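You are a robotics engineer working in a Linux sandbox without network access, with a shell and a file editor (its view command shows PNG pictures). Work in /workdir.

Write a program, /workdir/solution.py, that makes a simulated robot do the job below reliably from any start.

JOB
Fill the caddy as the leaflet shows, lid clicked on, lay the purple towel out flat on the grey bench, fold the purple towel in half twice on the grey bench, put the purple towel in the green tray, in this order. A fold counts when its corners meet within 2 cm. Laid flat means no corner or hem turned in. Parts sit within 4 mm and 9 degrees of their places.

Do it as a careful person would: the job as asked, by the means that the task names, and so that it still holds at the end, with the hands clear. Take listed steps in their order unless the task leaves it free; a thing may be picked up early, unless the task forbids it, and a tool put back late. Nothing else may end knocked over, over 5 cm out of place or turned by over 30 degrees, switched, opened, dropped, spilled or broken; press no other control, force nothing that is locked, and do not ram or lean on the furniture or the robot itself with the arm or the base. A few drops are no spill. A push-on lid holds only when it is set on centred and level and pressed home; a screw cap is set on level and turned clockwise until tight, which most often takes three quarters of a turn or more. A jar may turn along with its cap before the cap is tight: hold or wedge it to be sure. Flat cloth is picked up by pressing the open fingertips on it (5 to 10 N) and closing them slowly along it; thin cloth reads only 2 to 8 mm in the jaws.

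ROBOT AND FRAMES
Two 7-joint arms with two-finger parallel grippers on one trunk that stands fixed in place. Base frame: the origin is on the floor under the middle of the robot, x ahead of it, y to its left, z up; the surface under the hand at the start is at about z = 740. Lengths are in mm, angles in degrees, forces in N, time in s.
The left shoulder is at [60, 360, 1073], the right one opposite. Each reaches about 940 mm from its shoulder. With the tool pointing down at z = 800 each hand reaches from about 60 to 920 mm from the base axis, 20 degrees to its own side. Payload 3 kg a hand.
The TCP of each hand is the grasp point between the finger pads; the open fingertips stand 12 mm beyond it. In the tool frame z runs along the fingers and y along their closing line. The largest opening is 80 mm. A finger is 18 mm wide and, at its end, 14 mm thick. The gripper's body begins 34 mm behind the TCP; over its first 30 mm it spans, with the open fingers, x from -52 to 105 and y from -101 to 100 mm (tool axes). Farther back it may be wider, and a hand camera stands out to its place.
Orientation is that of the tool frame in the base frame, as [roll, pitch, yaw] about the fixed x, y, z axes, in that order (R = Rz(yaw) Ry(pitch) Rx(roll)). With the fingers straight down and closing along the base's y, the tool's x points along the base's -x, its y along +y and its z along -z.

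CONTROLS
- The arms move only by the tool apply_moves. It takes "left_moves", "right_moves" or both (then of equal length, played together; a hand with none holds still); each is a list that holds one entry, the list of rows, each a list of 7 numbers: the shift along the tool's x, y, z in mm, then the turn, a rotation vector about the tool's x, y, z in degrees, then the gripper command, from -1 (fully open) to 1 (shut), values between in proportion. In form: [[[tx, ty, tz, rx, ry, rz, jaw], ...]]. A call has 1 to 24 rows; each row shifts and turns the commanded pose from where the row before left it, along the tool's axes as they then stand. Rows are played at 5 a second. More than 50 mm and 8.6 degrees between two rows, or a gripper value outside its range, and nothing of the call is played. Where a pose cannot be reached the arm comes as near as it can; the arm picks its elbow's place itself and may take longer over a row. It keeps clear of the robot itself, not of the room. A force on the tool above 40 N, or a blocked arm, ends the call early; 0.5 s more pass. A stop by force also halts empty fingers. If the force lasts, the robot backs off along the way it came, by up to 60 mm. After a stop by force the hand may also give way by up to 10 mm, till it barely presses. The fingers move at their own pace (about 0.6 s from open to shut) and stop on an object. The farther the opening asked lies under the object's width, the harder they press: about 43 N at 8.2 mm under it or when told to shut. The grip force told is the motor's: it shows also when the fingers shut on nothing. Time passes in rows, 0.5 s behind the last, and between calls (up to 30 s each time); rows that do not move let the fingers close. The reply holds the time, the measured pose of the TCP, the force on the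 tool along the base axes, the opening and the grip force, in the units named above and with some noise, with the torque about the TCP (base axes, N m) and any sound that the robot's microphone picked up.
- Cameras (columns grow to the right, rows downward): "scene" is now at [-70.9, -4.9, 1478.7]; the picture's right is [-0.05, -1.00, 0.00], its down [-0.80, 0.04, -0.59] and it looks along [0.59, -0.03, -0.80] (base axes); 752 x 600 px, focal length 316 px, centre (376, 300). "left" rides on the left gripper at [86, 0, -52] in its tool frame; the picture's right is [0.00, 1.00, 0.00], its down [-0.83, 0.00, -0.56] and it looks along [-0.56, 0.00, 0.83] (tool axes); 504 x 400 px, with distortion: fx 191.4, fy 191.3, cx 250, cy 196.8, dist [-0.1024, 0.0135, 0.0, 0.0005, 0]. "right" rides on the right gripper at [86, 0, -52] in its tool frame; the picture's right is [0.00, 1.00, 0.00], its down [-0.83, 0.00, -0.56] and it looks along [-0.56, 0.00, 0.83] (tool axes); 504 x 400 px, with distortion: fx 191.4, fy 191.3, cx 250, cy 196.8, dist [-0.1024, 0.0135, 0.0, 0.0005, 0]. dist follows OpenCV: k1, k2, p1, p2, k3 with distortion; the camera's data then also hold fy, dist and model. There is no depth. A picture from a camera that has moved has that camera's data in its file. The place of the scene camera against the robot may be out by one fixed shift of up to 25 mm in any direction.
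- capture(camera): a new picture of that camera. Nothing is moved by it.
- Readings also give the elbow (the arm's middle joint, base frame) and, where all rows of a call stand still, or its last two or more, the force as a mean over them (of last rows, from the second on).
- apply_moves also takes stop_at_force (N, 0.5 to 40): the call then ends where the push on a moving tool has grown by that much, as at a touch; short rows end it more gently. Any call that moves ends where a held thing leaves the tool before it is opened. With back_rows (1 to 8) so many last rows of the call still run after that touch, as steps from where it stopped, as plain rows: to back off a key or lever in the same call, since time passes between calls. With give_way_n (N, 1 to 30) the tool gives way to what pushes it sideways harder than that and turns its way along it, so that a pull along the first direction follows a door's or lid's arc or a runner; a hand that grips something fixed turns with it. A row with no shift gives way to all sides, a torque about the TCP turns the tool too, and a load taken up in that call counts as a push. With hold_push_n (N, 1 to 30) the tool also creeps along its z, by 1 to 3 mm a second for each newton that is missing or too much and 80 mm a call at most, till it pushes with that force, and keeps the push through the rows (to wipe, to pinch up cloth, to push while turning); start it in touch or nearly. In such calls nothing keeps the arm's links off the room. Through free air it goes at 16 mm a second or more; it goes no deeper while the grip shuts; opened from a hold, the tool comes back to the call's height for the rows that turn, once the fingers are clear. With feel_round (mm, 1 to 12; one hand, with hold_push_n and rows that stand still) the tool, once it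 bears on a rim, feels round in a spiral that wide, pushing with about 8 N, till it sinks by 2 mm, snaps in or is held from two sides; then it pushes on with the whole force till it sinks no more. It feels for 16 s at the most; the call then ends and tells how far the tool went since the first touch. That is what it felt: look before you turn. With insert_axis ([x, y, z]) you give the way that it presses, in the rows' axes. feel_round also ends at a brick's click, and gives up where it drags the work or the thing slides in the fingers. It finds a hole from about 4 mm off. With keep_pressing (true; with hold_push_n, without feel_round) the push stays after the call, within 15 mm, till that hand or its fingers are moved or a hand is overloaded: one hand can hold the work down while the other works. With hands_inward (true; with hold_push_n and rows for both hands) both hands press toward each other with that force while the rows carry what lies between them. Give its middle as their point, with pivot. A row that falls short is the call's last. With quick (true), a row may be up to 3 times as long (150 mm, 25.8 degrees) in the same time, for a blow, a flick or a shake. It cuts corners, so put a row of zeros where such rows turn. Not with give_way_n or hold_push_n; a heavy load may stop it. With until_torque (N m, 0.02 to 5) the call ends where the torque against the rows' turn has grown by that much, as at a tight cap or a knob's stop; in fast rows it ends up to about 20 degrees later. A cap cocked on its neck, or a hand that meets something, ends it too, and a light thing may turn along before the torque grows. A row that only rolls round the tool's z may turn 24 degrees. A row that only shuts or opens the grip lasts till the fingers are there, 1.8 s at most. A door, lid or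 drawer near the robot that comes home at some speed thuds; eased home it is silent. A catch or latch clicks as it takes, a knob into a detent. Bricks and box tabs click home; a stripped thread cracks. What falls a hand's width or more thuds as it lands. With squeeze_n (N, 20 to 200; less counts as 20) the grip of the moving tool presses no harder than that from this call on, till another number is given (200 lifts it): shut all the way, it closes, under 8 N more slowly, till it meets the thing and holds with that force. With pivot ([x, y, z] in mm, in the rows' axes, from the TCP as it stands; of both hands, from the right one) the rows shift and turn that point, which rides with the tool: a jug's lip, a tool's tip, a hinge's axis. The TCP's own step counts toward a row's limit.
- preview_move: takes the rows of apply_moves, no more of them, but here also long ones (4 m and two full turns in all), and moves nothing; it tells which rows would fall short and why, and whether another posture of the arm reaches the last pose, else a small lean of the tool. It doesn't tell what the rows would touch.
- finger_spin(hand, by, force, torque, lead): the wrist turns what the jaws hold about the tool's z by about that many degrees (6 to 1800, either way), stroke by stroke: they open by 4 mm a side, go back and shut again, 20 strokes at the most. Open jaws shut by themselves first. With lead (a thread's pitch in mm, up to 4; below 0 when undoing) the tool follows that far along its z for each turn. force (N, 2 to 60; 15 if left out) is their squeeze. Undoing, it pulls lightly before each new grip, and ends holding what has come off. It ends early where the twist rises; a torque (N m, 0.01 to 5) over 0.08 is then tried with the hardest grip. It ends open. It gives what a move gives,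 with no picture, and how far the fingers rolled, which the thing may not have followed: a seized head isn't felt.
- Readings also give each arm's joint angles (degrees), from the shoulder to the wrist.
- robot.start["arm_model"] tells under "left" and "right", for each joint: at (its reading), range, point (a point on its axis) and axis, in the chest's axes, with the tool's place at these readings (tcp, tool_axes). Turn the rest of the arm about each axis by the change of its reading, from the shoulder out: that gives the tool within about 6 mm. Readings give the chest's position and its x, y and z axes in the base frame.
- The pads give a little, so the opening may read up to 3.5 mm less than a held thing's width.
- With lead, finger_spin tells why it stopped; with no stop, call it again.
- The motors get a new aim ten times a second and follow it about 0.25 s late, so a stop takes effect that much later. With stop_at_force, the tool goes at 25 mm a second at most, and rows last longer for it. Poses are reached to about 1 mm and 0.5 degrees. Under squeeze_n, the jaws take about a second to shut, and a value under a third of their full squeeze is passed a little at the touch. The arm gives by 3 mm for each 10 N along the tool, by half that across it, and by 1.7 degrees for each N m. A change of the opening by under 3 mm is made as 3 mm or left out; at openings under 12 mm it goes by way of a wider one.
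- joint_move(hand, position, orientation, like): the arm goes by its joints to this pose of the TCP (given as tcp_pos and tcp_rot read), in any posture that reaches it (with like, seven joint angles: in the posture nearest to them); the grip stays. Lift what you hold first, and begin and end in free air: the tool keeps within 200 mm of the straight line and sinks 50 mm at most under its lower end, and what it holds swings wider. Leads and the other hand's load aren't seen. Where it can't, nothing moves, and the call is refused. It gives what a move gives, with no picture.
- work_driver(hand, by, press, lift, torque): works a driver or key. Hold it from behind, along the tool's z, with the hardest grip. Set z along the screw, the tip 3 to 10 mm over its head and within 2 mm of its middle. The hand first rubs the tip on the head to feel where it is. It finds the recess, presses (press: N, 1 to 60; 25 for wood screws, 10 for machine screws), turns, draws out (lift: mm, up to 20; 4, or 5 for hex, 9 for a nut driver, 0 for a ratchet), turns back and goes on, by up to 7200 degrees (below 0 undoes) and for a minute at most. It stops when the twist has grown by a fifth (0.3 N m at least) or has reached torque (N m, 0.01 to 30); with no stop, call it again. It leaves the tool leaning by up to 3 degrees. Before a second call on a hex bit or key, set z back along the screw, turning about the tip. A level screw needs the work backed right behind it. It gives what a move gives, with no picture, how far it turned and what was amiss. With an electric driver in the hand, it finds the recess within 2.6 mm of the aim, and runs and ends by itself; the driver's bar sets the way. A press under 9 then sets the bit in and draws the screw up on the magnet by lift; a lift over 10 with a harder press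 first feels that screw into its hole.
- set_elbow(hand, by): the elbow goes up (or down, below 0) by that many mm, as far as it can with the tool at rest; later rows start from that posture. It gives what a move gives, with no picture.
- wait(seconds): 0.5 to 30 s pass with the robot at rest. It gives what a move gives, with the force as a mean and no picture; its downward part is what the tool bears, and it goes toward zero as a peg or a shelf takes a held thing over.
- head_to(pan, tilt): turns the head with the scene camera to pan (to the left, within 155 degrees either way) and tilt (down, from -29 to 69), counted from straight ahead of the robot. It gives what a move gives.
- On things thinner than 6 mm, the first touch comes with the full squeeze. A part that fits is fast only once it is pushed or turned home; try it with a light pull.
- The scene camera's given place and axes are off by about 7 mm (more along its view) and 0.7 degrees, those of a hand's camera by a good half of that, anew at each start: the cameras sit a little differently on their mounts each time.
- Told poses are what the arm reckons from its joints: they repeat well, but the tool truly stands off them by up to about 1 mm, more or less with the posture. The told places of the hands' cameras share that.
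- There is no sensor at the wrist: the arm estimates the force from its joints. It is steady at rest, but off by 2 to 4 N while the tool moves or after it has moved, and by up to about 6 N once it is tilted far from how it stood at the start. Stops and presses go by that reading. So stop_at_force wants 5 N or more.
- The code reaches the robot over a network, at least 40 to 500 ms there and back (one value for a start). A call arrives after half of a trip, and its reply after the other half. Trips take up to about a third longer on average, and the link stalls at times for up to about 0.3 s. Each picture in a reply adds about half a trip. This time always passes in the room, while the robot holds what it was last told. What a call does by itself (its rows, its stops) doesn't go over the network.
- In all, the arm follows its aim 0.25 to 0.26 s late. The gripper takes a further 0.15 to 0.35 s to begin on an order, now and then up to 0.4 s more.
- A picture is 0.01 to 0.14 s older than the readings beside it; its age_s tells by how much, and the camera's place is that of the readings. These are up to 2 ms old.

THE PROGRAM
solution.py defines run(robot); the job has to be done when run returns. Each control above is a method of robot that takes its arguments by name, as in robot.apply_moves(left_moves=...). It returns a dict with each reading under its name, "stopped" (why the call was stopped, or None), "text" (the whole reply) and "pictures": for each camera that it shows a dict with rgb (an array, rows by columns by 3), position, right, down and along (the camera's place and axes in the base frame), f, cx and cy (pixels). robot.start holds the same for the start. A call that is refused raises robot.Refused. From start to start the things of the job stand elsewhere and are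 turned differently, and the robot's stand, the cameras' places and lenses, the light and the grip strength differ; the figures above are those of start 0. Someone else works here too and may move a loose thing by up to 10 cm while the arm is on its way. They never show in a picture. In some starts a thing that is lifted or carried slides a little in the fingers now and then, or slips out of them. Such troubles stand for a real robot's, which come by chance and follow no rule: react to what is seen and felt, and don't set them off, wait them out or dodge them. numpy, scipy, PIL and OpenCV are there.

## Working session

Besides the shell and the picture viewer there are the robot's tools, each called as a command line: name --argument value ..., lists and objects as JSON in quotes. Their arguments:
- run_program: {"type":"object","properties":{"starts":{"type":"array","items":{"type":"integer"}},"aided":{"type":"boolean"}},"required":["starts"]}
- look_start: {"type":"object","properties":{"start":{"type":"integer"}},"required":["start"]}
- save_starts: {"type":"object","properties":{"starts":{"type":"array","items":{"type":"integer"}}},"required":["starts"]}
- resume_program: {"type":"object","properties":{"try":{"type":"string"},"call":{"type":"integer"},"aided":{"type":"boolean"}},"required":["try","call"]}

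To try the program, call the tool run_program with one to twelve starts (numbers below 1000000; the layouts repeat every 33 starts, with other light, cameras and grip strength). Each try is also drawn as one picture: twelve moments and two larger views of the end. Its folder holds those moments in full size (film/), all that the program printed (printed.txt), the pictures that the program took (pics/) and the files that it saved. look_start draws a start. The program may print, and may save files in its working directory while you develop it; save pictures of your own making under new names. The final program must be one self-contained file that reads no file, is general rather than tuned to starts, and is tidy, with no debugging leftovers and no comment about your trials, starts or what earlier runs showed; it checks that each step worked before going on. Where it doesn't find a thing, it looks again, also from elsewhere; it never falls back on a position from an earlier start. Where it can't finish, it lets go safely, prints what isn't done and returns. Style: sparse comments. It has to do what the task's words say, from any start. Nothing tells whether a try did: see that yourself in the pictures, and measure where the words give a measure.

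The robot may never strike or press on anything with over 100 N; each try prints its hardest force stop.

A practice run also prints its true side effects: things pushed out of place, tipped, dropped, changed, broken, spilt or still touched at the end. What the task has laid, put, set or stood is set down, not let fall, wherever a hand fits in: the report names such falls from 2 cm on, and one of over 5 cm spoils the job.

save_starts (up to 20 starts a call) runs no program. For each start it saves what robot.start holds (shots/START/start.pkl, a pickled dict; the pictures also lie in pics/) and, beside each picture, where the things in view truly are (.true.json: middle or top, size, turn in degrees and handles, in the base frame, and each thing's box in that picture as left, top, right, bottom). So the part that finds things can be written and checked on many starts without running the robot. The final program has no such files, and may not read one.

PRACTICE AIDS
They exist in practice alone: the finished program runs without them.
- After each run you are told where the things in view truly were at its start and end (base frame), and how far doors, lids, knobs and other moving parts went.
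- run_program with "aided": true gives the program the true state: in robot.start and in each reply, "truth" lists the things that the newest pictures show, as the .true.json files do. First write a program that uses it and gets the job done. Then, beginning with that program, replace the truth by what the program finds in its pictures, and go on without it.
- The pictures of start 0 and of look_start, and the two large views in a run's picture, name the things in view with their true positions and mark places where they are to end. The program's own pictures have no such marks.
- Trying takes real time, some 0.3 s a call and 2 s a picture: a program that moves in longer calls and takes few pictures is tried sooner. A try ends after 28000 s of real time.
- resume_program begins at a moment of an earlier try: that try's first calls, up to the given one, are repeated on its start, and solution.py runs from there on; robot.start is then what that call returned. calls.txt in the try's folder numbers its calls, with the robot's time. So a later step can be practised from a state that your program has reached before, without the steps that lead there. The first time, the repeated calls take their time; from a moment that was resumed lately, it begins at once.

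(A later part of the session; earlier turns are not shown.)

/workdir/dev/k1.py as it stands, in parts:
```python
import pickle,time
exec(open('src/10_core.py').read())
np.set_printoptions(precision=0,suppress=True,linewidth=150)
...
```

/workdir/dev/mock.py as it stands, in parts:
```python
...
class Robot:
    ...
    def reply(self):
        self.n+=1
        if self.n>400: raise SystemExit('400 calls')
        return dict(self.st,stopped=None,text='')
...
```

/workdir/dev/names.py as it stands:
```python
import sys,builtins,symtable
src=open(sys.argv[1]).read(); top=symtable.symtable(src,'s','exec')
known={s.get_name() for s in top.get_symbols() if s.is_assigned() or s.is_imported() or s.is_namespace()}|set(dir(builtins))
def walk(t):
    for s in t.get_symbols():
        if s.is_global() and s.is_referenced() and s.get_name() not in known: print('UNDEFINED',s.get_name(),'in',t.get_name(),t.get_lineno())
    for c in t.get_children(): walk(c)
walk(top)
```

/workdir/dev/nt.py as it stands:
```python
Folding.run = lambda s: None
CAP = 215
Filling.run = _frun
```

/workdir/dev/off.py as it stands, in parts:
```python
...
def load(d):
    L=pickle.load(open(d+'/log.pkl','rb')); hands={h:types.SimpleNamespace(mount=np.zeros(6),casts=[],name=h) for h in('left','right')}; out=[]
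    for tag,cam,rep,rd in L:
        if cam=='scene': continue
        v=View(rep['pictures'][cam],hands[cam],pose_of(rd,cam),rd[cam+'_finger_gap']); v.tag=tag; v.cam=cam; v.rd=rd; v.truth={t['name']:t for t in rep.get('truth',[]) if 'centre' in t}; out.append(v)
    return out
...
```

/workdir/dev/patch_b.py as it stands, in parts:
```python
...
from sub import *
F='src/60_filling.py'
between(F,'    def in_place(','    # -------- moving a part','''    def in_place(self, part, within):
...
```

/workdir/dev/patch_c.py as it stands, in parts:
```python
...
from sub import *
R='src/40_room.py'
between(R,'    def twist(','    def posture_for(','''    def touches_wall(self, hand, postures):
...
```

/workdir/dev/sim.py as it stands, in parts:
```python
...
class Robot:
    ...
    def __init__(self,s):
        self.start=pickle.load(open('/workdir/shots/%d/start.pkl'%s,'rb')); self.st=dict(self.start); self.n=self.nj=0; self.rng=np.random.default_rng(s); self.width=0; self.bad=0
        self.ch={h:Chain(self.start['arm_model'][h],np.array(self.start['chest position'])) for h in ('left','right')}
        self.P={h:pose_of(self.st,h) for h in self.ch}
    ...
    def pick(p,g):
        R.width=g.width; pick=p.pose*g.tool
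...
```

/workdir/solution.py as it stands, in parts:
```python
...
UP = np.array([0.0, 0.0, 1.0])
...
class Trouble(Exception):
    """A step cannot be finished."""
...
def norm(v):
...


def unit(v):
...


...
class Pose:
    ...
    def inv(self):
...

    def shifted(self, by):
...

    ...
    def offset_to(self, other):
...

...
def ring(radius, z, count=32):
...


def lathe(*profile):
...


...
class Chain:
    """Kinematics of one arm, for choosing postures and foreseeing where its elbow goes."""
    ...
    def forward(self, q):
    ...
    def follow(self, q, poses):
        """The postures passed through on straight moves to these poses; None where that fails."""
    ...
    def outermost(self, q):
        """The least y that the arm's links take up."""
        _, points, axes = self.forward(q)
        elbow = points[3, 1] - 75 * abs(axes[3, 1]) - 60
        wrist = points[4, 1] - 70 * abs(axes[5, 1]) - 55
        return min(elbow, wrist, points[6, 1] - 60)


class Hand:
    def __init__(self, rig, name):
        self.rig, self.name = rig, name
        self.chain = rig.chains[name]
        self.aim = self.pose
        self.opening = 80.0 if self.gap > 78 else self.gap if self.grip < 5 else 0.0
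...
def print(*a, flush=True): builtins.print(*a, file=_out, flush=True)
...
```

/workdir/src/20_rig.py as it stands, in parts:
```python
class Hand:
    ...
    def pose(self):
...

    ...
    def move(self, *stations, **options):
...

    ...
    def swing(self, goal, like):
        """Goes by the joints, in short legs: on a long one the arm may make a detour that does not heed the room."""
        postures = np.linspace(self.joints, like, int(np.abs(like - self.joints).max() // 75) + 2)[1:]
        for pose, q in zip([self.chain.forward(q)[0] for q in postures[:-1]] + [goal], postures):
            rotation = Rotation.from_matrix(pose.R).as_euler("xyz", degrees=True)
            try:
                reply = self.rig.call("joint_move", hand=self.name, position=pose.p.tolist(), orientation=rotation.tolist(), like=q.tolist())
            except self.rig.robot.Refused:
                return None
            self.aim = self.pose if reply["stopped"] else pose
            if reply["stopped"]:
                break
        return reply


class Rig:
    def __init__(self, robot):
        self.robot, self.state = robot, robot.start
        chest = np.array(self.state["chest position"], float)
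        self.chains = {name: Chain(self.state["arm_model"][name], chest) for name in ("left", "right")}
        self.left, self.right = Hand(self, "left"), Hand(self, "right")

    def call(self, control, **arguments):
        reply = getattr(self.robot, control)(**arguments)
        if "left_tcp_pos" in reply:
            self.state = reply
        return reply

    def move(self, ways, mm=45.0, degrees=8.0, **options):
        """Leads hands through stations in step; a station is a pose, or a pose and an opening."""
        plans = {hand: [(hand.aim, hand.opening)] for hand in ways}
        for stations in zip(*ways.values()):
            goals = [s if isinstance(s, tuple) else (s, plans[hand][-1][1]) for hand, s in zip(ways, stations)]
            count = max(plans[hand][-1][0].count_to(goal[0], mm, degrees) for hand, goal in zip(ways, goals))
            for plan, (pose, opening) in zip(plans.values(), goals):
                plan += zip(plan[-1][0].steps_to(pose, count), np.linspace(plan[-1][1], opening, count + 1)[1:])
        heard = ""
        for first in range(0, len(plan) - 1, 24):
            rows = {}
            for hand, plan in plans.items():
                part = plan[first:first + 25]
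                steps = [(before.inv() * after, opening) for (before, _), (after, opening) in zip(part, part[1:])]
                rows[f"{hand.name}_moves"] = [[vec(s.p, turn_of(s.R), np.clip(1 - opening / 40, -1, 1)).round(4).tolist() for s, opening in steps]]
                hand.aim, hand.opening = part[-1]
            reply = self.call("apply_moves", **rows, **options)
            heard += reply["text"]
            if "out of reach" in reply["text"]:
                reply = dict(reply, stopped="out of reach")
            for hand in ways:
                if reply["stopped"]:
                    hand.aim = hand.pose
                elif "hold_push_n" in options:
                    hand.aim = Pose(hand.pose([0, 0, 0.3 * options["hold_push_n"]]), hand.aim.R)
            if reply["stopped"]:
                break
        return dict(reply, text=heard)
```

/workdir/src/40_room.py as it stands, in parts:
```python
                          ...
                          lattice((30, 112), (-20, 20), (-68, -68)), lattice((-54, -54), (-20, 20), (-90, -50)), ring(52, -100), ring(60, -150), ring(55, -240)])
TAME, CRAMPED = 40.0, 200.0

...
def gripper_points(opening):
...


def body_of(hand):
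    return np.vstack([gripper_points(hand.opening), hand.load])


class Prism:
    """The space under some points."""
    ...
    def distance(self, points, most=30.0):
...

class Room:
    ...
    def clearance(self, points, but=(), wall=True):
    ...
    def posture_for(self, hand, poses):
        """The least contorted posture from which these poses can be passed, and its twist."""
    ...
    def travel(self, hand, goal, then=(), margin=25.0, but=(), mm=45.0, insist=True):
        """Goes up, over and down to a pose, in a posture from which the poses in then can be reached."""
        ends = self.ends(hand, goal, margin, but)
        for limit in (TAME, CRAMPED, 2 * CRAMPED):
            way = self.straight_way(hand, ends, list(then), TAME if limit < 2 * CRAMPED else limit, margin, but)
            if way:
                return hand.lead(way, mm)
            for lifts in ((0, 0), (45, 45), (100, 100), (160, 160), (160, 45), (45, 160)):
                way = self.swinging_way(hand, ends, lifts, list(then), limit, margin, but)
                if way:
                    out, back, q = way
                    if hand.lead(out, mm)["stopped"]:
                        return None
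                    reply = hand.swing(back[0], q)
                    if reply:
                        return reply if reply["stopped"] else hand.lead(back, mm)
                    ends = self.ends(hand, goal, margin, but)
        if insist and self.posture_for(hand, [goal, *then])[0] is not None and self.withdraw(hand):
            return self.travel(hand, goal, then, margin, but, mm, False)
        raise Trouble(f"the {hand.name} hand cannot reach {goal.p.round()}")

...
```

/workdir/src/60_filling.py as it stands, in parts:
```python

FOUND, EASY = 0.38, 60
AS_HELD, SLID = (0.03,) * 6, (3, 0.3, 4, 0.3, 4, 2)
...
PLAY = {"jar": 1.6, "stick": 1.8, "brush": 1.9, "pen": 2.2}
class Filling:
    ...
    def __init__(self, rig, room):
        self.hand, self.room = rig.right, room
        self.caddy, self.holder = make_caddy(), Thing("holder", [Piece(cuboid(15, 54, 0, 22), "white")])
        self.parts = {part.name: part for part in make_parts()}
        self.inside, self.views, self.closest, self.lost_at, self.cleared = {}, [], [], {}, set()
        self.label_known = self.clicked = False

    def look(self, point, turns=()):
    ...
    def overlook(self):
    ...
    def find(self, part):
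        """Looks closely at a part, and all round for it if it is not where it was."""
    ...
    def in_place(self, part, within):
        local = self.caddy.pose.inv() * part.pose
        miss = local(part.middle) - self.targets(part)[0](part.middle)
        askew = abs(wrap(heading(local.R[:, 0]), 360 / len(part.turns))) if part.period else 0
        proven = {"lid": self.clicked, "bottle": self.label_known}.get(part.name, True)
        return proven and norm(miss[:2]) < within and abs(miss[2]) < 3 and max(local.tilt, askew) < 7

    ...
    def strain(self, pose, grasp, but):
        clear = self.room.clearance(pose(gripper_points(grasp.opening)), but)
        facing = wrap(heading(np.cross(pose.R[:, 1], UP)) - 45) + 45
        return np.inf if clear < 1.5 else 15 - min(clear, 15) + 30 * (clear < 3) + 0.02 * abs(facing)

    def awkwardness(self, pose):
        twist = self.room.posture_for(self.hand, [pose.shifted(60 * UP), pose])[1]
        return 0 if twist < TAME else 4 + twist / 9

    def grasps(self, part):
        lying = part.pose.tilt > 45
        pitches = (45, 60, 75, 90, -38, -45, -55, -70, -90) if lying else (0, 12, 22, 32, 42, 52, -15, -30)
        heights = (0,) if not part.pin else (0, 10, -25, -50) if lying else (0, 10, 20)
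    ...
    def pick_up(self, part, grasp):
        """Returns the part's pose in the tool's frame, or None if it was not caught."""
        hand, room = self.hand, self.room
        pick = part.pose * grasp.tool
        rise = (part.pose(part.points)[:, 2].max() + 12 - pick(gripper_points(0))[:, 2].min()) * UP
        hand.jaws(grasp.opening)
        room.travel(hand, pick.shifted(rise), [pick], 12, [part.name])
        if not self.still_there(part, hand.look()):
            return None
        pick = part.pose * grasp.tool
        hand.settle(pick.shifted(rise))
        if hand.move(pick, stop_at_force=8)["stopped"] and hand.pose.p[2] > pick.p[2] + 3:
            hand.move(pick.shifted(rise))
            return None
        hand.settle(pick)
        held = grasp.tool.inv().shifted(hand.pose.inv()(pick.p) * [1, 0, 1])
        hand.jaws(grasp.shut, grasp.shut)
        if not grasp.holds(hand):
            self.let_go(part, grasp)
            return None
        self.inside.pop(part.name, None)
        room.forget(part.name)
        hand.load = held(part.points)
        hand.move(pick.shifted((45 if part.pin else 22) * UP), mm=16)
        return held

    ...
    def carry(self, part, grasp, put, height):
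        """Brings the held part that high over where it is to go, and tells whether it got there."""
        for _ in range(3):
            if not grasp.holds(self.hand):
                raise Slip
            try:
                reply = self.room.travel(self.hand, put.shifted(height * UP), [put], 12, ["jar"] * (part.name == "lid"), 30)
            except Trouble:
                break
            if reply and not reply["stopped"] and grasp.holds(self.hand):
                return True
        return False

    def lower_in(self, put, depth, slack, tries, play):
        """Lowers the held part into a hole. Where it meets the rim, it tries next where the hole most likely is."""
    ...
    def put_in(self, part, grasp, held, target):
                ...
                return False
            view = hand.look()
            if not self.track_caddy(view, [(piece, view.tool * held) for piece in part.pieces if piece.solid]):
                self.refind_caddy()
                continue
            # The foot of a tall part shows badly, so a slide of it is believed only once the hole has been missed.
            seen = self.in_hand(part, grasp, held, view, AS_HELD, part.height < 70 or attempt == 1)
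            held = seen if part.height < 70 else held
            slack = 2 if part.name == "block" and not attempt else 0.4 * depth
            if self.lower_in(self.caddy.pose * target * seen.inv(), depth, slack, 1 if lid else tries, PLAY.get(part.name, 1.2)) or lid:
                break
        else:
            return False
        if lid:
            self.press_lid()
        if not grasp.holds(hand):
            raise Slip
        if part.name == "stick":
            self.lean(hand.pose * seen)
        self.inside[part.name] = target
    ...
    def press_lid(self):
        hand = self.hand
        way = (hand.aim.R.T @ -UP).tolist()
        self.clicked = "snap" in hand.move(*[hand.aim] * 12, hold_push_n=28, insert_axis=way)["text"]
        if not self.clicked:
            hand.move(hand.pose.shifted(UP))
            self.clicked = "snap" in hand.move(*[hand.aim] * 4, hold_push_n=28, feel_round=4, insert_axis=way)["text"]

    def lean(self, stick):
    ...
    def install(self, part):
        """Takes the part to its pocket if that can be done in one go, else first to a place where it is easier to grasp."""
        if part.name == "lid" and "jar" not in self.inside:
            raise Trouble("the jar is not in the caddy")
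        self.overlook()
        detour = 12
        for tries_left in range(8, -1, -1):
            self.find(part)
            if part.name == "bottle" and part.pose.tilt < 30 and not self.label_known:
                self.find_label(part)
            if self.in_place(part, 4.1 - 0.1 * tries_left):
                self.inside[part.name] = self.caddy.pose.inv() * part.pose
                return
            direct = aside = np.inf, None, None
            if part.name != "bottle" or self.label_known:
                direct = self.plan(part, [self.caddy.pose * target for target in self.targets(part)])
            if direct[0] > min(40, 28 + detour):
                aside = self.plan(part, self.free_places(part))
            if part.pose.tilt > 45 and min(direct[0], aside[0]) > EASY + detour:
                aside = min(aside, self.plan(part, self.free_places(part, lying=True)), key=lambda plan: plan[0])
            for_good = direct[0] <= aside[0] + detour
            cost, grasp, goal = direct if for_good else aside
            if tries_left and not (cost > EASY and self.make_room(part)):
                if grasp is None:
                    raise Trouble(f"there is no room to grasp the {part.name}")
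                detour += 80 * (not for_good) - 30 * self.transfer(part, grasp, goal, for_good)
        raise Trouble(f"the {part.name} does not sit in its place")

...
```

```bash
cd /workdir; python3 - <<'E'
def sub(p,*pairs):
    s=open(p).read()
    for a,b in pairs:
        assert s.count(a)==1,(p,a,s.count(a)); s=s.replace(a,b)
    open(p,'w').write(s)
sub('src/20_rig.py',
("""        self.robot, self.state = robot, robot.start
""","""        self.robot, self.state, self.snapped = robot, robot.start, False
"""),
("""        reply = getattr(self.robot, control)(**arguments)
""","""        reply = getattr(self.robot, control)(**arguments)
        self.snapped |= "snap" in reply["text"]
"""),
("""        heard = ""
""",""),
("""            heard += reply["text"]
""",""),
("return dict(reply, text=heard)","return reply"),
("""        return min(elbow, wrist, points[6, 1] - 60)
""","""        return min(elbow, wrist, points[6, 1] - 60)

    def wrist(self, q):
        \"\"\"Points on the underside of the wrist's links.\"\"\"
        _, points, axes = self.forward(q)
        centres = np.vstack([points[4] + np.outer(np.linspace(-40, 40, 5), axes[5]), np.linspace(points[4], points[4] + 90 * unit(points[3] - points[4]), 4)])
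        return (centres[:, None] + lathe((-55, 4), (-50, 22), (-39, 39), (-22, 50))[::2]).reshape(-1, 3)
"""))
sub('src/40_room.py',("for lifts in ((0, 0), (45, 45),","for lifts in ((20, 20), (0, 0), (45, 45),"))
sub('src/60_filling.py',
("""        self.label_known = self.clicked = False
""","""        self.label_known, self.presses, self.blocked = False, 0, []
"""),
('{"lid": self.clicked,','{"lid": self.hand.rig.snapped,'),
("""    def awkwardness(self, pose):
        twist = self.room.posture_for(self.hand, [pose.shifted(60 * UP), pose])[1]
        return 0 if twist < TAME else 4 + twist / 9
""","""    def awkwardness(self, pose):
        chain = self.hand.chain
        q, twist = self.room.posture_for(self.hand, [pose.shifted(60 * UP), pose])
        if q is None or self.room.clearance(chain.wrist(chain.follow(q, [pose])[-1]), ["robot"], False) < 3:
            return np.inf
        return 25 * sum(norm(pose.offset_to(other)) < 15 for other in self.blocked) + (0 if twist < TAME else 4 + twist / 9)
"""),
("""hand.pose.p[2] > pick.p[2] + 3:
""","""hand.pose.p[2] > pick.p[2] + 3:
            self.blocked.append(pick)
"""),
("""[put], 12, ["jar"] * (part.name == "lid"), 30)""","""[put], 12, (), 30)"""),
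("""            slack = 2 if part.name == "block" and not attempt else 0.4 * depth
            if self.lower_in(self.caddy.pose * target * seen.inv(), depth, slack, 1 if lid else tries, PLAY.get(part.name, 1.2)) or lid:
                break
""","""            slack = 8.5 if lid else 2 if part.name == "block" and not attempt else 0.4 * depth
            if self.lower_in(self.caddy.pose * target * seen.inv(), depth, slack, 1 if lid else tries, PLAY.get(part.name, 1.2)):
                break
            if lid:
                self.inside.pop("jar")
                return False
"""),
("""        self.clicked = "snap" in hand.move(*[hand.aim] * 12, hold_push_n=28, insert_axis=way)["text"]
        if not self.clicked:
            hand.move(hand.pose.shifted(UP))
            self.clicked = "snap" in hand.move(*[hand.aim] * 4, hold_push_n=28, feel_round=4, insert_axis=way)["text"]
""","""        self.presses += 1
        hand.move(*[hand.aim] * 12, hold_push_n=28, insert_axis=way)
        if not hand.rig.snapped:
            hand.move(hand.pose.shifted(UP))
            hand.move(*[hand.aim] * 4, hold_push_n=28, feel_round=4, insert_axis=way)
"""),
("""        if part.name == "lid" and "jar" not in self.inside:
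            raise Trouble("the jar is not in the caddy")
        self.overlook()
        detour = 12
        for tries_left in range(8, -1, -1):
            self.find(part)
""","""        self.overlook()
        detour = 12
        for tries_left in range(8, -1, -1):
            if self.hand.rig.state["t"] > PATIENCE:
                break
            if part.name == "lid" and "jar" not in self.inside:
                self.install(self.parts["jar"])
            self.find(part)
"""),
("""                return
            direct = aside""","""                return
            if part.name == "lid" and self.presses > 3:
                break
            direct = aside"""),
("FOUND, EASY = 0.38, 60","FOUND, EASY, PATIENCE = 0.38, 60, 1000"),
)
E
cat src/*.py > solution.py; python3 dev/names.py solution.py; grep -B3 -h "heard: .*snap" runs/0[7-9]*/out.txt | grep -A1 '^#' | grep -B1 snap | grep '^#' | awk '{print $2,$3}' | sed 's/ apply//' | sort | uniq -c; ls -l --time-style=+%H:%M runs/096*/printed.txt runs/093*/printed.txt runs/093_start500/solution.py | awk '{print $6,$7}'
cd dev; cat > wq.py <<'E'
from shapes import *
st=pickle.load(open('/workdir/shots/24/start.pkl','rb')); ch=Chain(st['arm_model']['right'],np.array(st['chest position']))
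pins=[Prism(ring(r,860)+[x,y,0]) for x,y,r in ((318,-352,4),(317,-312,2.5),(316,-275,9))]
for q in ([2,10,-7,166,-102,48,-4],[30,13,-31,166,-99,44,-2],[31,8,-32,168,-97,47,-5],[5,0,-4,164,-86,53,-20],[32,-6,-32,166,-85,54,-24],[-26,-2,16,167,-44,28,-34]):
    t,p,a=ch.forward(np.array(q,float)); w=ch.wrist(np.array(q,float))
    print(q,t.p.round(),'wrist',p[4].round(),'ax',a[5].round(2),'j7',p[6].round(),[round(x.distance(w)) for x in pins],[round(x.distance(t(gripper_points(80)))) for x in pins])
E
python3 wq.py; head -12 shapes.py; sed -n 30,60p sim.py
```

```text
     31 press_lid
13:36 runs/093_start500/printed.txt
13:18 runs/093_start500/solution.py
13:35 runs/093_start501/printed.txt
13:37 runs/093_start502/printed.txt
13:37 runs/093_start503/printed.txt
13:36 runs/093_start504/printed.txt
13:34 runs/093_start505/printed.txt
13:33 runs/093_start506/printed.txt
13:34 runs/093_start507/printed.txt
15:39 runs/096_start519/printed.txt
15:19 runs/096_start520/printed.txt
15:18 runs/096_start521/printed.txt
16:49 runs/096_start522/printed.txt
15:20 runs/096_start523/printed.txt
15:45 runs/096_start524/printed.txt
15:19 runs/096_start525/printed.txt
15:23 runs/096_start526/printed.txt
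from off import *
def pocket(x,y,*h): return Piece((ring(h[0],0) if len(h)==1 else cuboid(*h,0))+[x,y,0])
CADDY=[Piece(cuboid(50,105,-28,0),'wood'),pocket(-20,72,22),pocket(-20,12,13.5,13.5),pocket(-20,-60,13,36),pocket(28,78,3,10.5),pocket(28,30,4),pocket(28,-16,5.5),pocket(28,-72,13)]
SH=dict(jar=[Piece(lathe((0,20),(26,20)),'cream'),Piece(lathe((26,17.5),(35,17.5)),'cream')],
 lid=[Piece(lathe((0,21),(12,21)),'leaf'),Piece(ring(16,12),'white')],
 block=[Piece(cuboid(12,35,0,24),'mint')],
 bottle=[Piece(cuboid(12.5,12.5,0,36),'amber'),Piece(lathe((42,7.5),(66,7.5)),'white')],
 stick=[Piece(lathe((0,2.5),(110,2.5)),'wood')],
 file=[Piece(cuboid(2,9,0,110),'red')],
 brush=[Piece(lathe((0,11),(42,11)),'maroon'),Piece(lathe((42,12),(64,17),(76,14.5)),'pink')],
 pen=[Piece(lathe((0,4),(92,4)),'blue')])
NAMES = dict(jar='hand cream jar', lid='cream jar lid', block='sanding block', bottle='nail oil bottle', file='nail file', stick='cuticle stick', brush='dusting brush', pen='dotting pen')
    F.survey=lambda:0; F.review=lambda *a:0; F.track_caddy=lambda *a:True; F.measure=lambda p,v:(p.pose,.8); F.in_hand=lambda p,g,h,v,s,b:h; F.disturbed=lambda:[]
    def lab(p): F.label_known=True
    F.find_label=lab; pk,pl,ins=F.pick_up,F.plan,F.install
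    def pick(p,g):
        R.width=g.width; pick=p.pose*g.tool
        if F.c>22: out.append('%s c%d %s%s'%(p.name,F.c,ypr(pick.R),' w%d'%g.width if p.name=='block' else ''))
        return pk(p,g)
    def plan(p,goals):
        r=pl(p,goals); F.c=min(r[0],999) if goals[0].p[0]>510 else min(F.c,r[0]+20); return r
    mr=F.make_room
    F.make_room=lambda p:(out.append('ROOM for '+p.name),mr(p))[1]
    def install(p):
        try: ins(p); order.append(p.name[:2])
        except Trouble as e: out.append('[%s: %s]'%(p.name,str(e)[:44])); raise
    F.pick_up,F.plan,F.install=pick,plan,install; w=F.room.withdraw
    F.room.withdraw=lambda h:(out.append('WITHDRAW'),w(h))[1]
    try: F.room.park(F.hand.rig.left); F.run(); F.room.park(F.hand)
    except Trouble as e: out.append('FAILED '+str(e))
    if order!=['ja','li','bl','bo','st','fi','br','pe']: out.append('ORDER '+' '.join(order))
    return '%d j%d%s %s %.0fs'%(s,R.nj,' BAD%d'%R.bad if R.bad else '',' | '.join(out),time.time()-t0)
if __name__=='__main__':
    from multiprocessing import Pool
    for l in Pool(2).imap(go,[int(a) for a in sys.argv[1:]] or [s for s in range(33) if s!=15]): print(l,flush=True)Traceback (most recent call last):
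  File "<stdin>", line 6, in <module>
  File "<stdin>", line 4, in sub
AssertionError: ('src/20_rig.py', '        return min(elbow, wrist, points[6, 1] - 60)\n', 0)
Traceback (most recent call last):
  File "/workdir/dev/wq.py", line 1, in <module>
    from shapes import *
  File "/workdir/dev/shapes.py", line 1, in <module>
    from off import *
  File "/workdir/dev/off.py", line 5, in <module>
    from allsrc import *
  File "/tmp/allsrc.py", line 7, in <module>
    from scipy import ndimage
  File "/workdir/dev/nt.py", line 1, in <module>
    Folding.run = lambda s: None
    ^^^^^^^
NameError: name 'Folding' is not defined
```

```bash
cd /workdir; mv dev/nt.py dev/notowel.py; python3 - <<'E'
def sub(p,*pairs):
    s=open(p).read()
    for a,b in pairs:
        assert s.count(a)==1,(p,a,s.count(a)); s=s.replace(a,b)
    open(p,'w').write(s)
sub('src/20_rig.py',
("""        self.robot, self.state = robot, robot.start
""","""        self.robot, self.state, self.snapped = robot, robot.start, False
"""),
("""        reply = getattr(self.robot, control)(**arguments)
""","""        reply = getattr(self.robot, control)(**arguments)
        self.snapped |= "snap" in reply["text"]
"""),
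("""        heard = ""
""",""),
("""            heard += reply["text"]
""",""),
("return dict(reply, text=heard)","return reply"))
sub('src/10_core.py',
("""        return min(elbow, wrist, points[6, 1] - 60)
""","""        return min(elbow, wrist, points[6, 1] - 60)

    def wrist(self, q):
        \"\"\"Points on the underside of the wrist's links.\"\"\"
        _, points, axes = self.forward(q)
        centres = np.vstack([points[4] + np.outer(np.linspace(-40, 40, 5), axes[5]), np.linspace(points[4], points[4] + 90 * unit(points[3] - points[4]), 4)])
        return (centres[:, None] + lathe((-55, 4), (-50, 22), (-39, 39), (-22, 50))[::2]).reshape(-1, 3)
"""))
sub('src/40_room.py',("for lifts in ((0, 0), (45, 45),","for lifts in ((20, 20), (0, 0), (45, 45),"))
sub('src/60_filling.py',
("""        self.label_known = self.clicked = False
""","""        self.label_known, self.presses, self.blocked = False, 0, []
"""),
('{"lid": self.clicked,','{"lid": self.hand.rig.snapped,'),
("""    def awkwardness(self, pose):
        twist = self.room.posture_for(self.hand, [pose.shifted(60 * UP), pose])[1]
        return 0 if twist < TAME else 4 + twist / 9
""","""    def awkwardness(self, pose):
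        chain = self.hand.chain
        q, twist = self.room.posture_for(self.hand, [pose.shifted(60 * UP), pose])
        if q is None or self.room.clearance(chain.wrist(chain.follow(q, [pose])[-1]), ["robot"], False) < 3:
            return np.inf
        return 25 * sum(norm(pose.offset_to(other)) < 15 for other in self.blocked) + (0 if twist < TAME else 4 + twist / 9)
"""),
("""hand.pose.p[2] > pick.p[2] + 3:
""","""hand.pose.p[2] > pick.p[2] + 3:
            self.blocked.append(pick)
"""),
("""[put], 12, ["jar"] * (part.name == "lid"), 30)""","""[put], 12, (), 30)"""),
("""            slack = 2 if part.name == "block" and not attempt else 0.4 * depth
            if self.lower_in(self.caddy.pose * target * seen.inv(), depth, slack, 1 if lid else tries, PLAY.get(part.name, 1.2)) or lid:
                break
""","""            slack = 8.5 if lid else 2 if part.name == "block" and not attempt else 0.4 * depth
            if self.lower_in(self.caddy.pose * target * seen.inv(), depth, slack, 1 if lid else tries, PLAY.get(part.name, 1.2)):
                break
            if lid:
                self.inside.pop("jar")
                return False
"""),
("""        self.clicked = "snap" in hand.move(*[hand.aim] * 12, hold_push_n=28, insert_axis=way)["text"]
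        if not self.clicked:
            hand.move(hand.pose.shifted(UP))
            self.clicked = "snap" in hand.move(*[hand.aim] * 4, hold_push_n=28, feel_round=4, insert_axis=way)["text"]
""","""        self.presses += 1
        hand.move(*[hand.aim] * 12, hold_push_n=28, insert_axis=way)
        if not hand.rig.snapped:
            hand.move(hand.pose.shifted(UP))
            hand.move(*[hand.aim] * 4, hold_push_n=28, feel_round=4, insert_axis=way)
"""),
("""        if part.name == "lid" and "jar" not in self.inside:
            raise Trouble("the jar is not in the caddy")
        self.overlook()
        detour = 12
        for tries_left in range(8, -1, -1):
            self.find(part)
""","""        self.overlook()
        detour = 12
        for tries_left in range(8, -1, -1):
            if self.hand.rig.state["t"] > PATIENCE:
                break
            if part.name == "lid" and "jar" not in self.inside:
                self.install(self.parts["jar"])
            self.find(part)
"""),
("""                return
            direct = aside""","""                return
            if part.name == "lid" and self.presses > 3:
                break
            direct = aside"""),
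("FOUND, EASY = 0.38, 60","FOUND, EASY, PATIENCE = 0.38, 60, 1000"),
)
E
cat src/*.py > solution.py; python3 dev/names.py solution.py; cd dev; python3 wq.py 2>&1 | tail -8
```

```text
[2, 10, -7, 166, -102, 48, -4] [ 330. -482.  793.] wrist [ 304. -383.  993.] ax [-1.  -0.1 -0.1] j7 [ 316. -407.  857.] [30, 30, 30] [17, 15, 30]
[30, 13, -31, 166, -99, 44, -2] [ 326. -475.  790.] wrist [ 303. -371.  988.] ax [-1.  -0.1 -0. ] j7 [ 312. -398.  852.] [30, 30, 30] [9, 8, 30]
[31, 8, -32, 168, -97, 47, -5] [ 324. -474.  806.] wrist [ 296. -368. 1002.] ax [-1.  -0.1 -0.1] j7 [ 310. -397.  867.] [30, 30, 30] [8, 7, 30]
[5, 0, -4, 164, -86, 53, -20] [ 376. -467.  853.] wrist [ 327. -355. 1043.] ax [-1.   0.1 -0.3] j7 [ 363. -387.  913.] [30, 30, 30] [18, 30, 30]
[32, -6, -32, 166, -85, 54, -24] [ 371. -463.  868.] wrist [ 318. -359. 1059.] ax [-0.9  0.1 -0.3] j7 [ 359. -386.  930.] [30, 30, 30] [21, 30, 30]
[-26, -2, 16, 167, -44, 28, -34] [ 347. -427.  822.] wrist [ 306. -404. 1042.] ax [-0.5  0.8 -0.2] j7 [ 363. -396.  916.] [30, 30, 30] [10, 30, 30]
```

```bash
cd /workdir; python3 - <<'E'
import re
def sub(p,*pairs):
    s=open(p).read()
    for a,b in pairs:
        assert s.count(a)==1,(p,a,s.count(a)); s=s.replace(a,b)
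    open(p,'w').write(s)
s=open('src/10_core.py').read(); s=s[:s.index('\n    def wrist(self, q):')]; open('src/10_core.py','w').write(s)
sub('src/40_room.py',("TAME, CRAMPED = 40.0, 200.0","HOUSING = lathe(*((z, 45) for z in range(-75, -240, -9)))\nTAME, CRAMPED = 40.0, 200.0"),
("return np.vstack([gripper_points(hand.opening), hand.load])","return np.vstack([gripper_points(hand.opening), HOUSING[::3], hand.load])"))
sub('src/60_filling.py',
("""        chain = self.hand.chain
        q, twist = self.room.posture_for(self.hand, [pose.shifted(60 * UP), pose])
        if q is None or self.room.clearance(chain.wrist(chain.follow(q, [pose])[-1]), ["robot"], False) < 3:
            return np.inf
""","""        twist = self.room.posture_for(self.hand, [pose.shifted(60 * UP), pose])[1]
"""),
("""        clear = self.room.clearance(pose(gripper_points(grasp.opening)), but)
""","""        clear = min(self.room.clearance(pose(gripper_points(grasp.opening)), but), self.room.clearance(pose(HOUSING), but) - 4)
"""))
E
cat src/*.py > solution.py; python3 dev/names.py solution.py; sed -i "s/self.start=pickle.load(open('\/workdir\/shots\/%d\/start.pkl'%s,'rb'));/self.start=pickle.load(open('\/workdir\/shots\/%d\/start.pkl'%s,'rb')); self.start.setdefault('t',0);/" dev/sim.py; (time timeout 100 python3 dev/sim.py 24 31 22 5 13 28 29 19 32 1 2 27 ) 2>&1 | tail -22
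```

```text
24 j15 ROOM for block | block c68 100/42 w70 | block c22 -15/12 w24 | ORDER ja li pe bl bo st fi br pe 8s
31 j16 ROOM for block | ROOM for block | ROOM for block | brush c22 -6/12 | ROOM for block | block c37 166/-29 w70 | WITHDRAW | ORDER ja li pe st fi bl bo st fi br pe 12s
22 j9 ROOM for block | ROOM for block | pen c39 0/0 | block c33 -92/42 w24 | ORDER ja li st pe bl bo st fi br pe 9s
5 j6 ROOM for block | block c52 -91/-29 w70 9s
13 j8 BAD1 block c51 101/12 w70 | WITHDRAW 10s
28 j8 BAD3 block c40 -80/-29 w70 | WITHDRAW 9s
29 j7 block c23 50/22 w70 7s
19 j4 block c22 100/42 w24 6s
32 j10 ROOM for block | ORDER ja li fi bl bo st fi br pe 8s
1 j6 block c33 -22/0 w24 7s
2 j7 block c37 -17/0 w24 8s
27 j8  7s

real	0m51.727s
user	1m41.456s
sys	0m0.290s
```

```bash
cd /workdir; mkdir -p bak/src_1756; cp src/*.py bak/src_1756/; cat src/*.py > solution.py; python3 dev/names.py solution.py; python3 -m py_compile solution.py && grep -c "" solution.py; grep -n "open(\|clicked" solution.py
```

```text
1802
```

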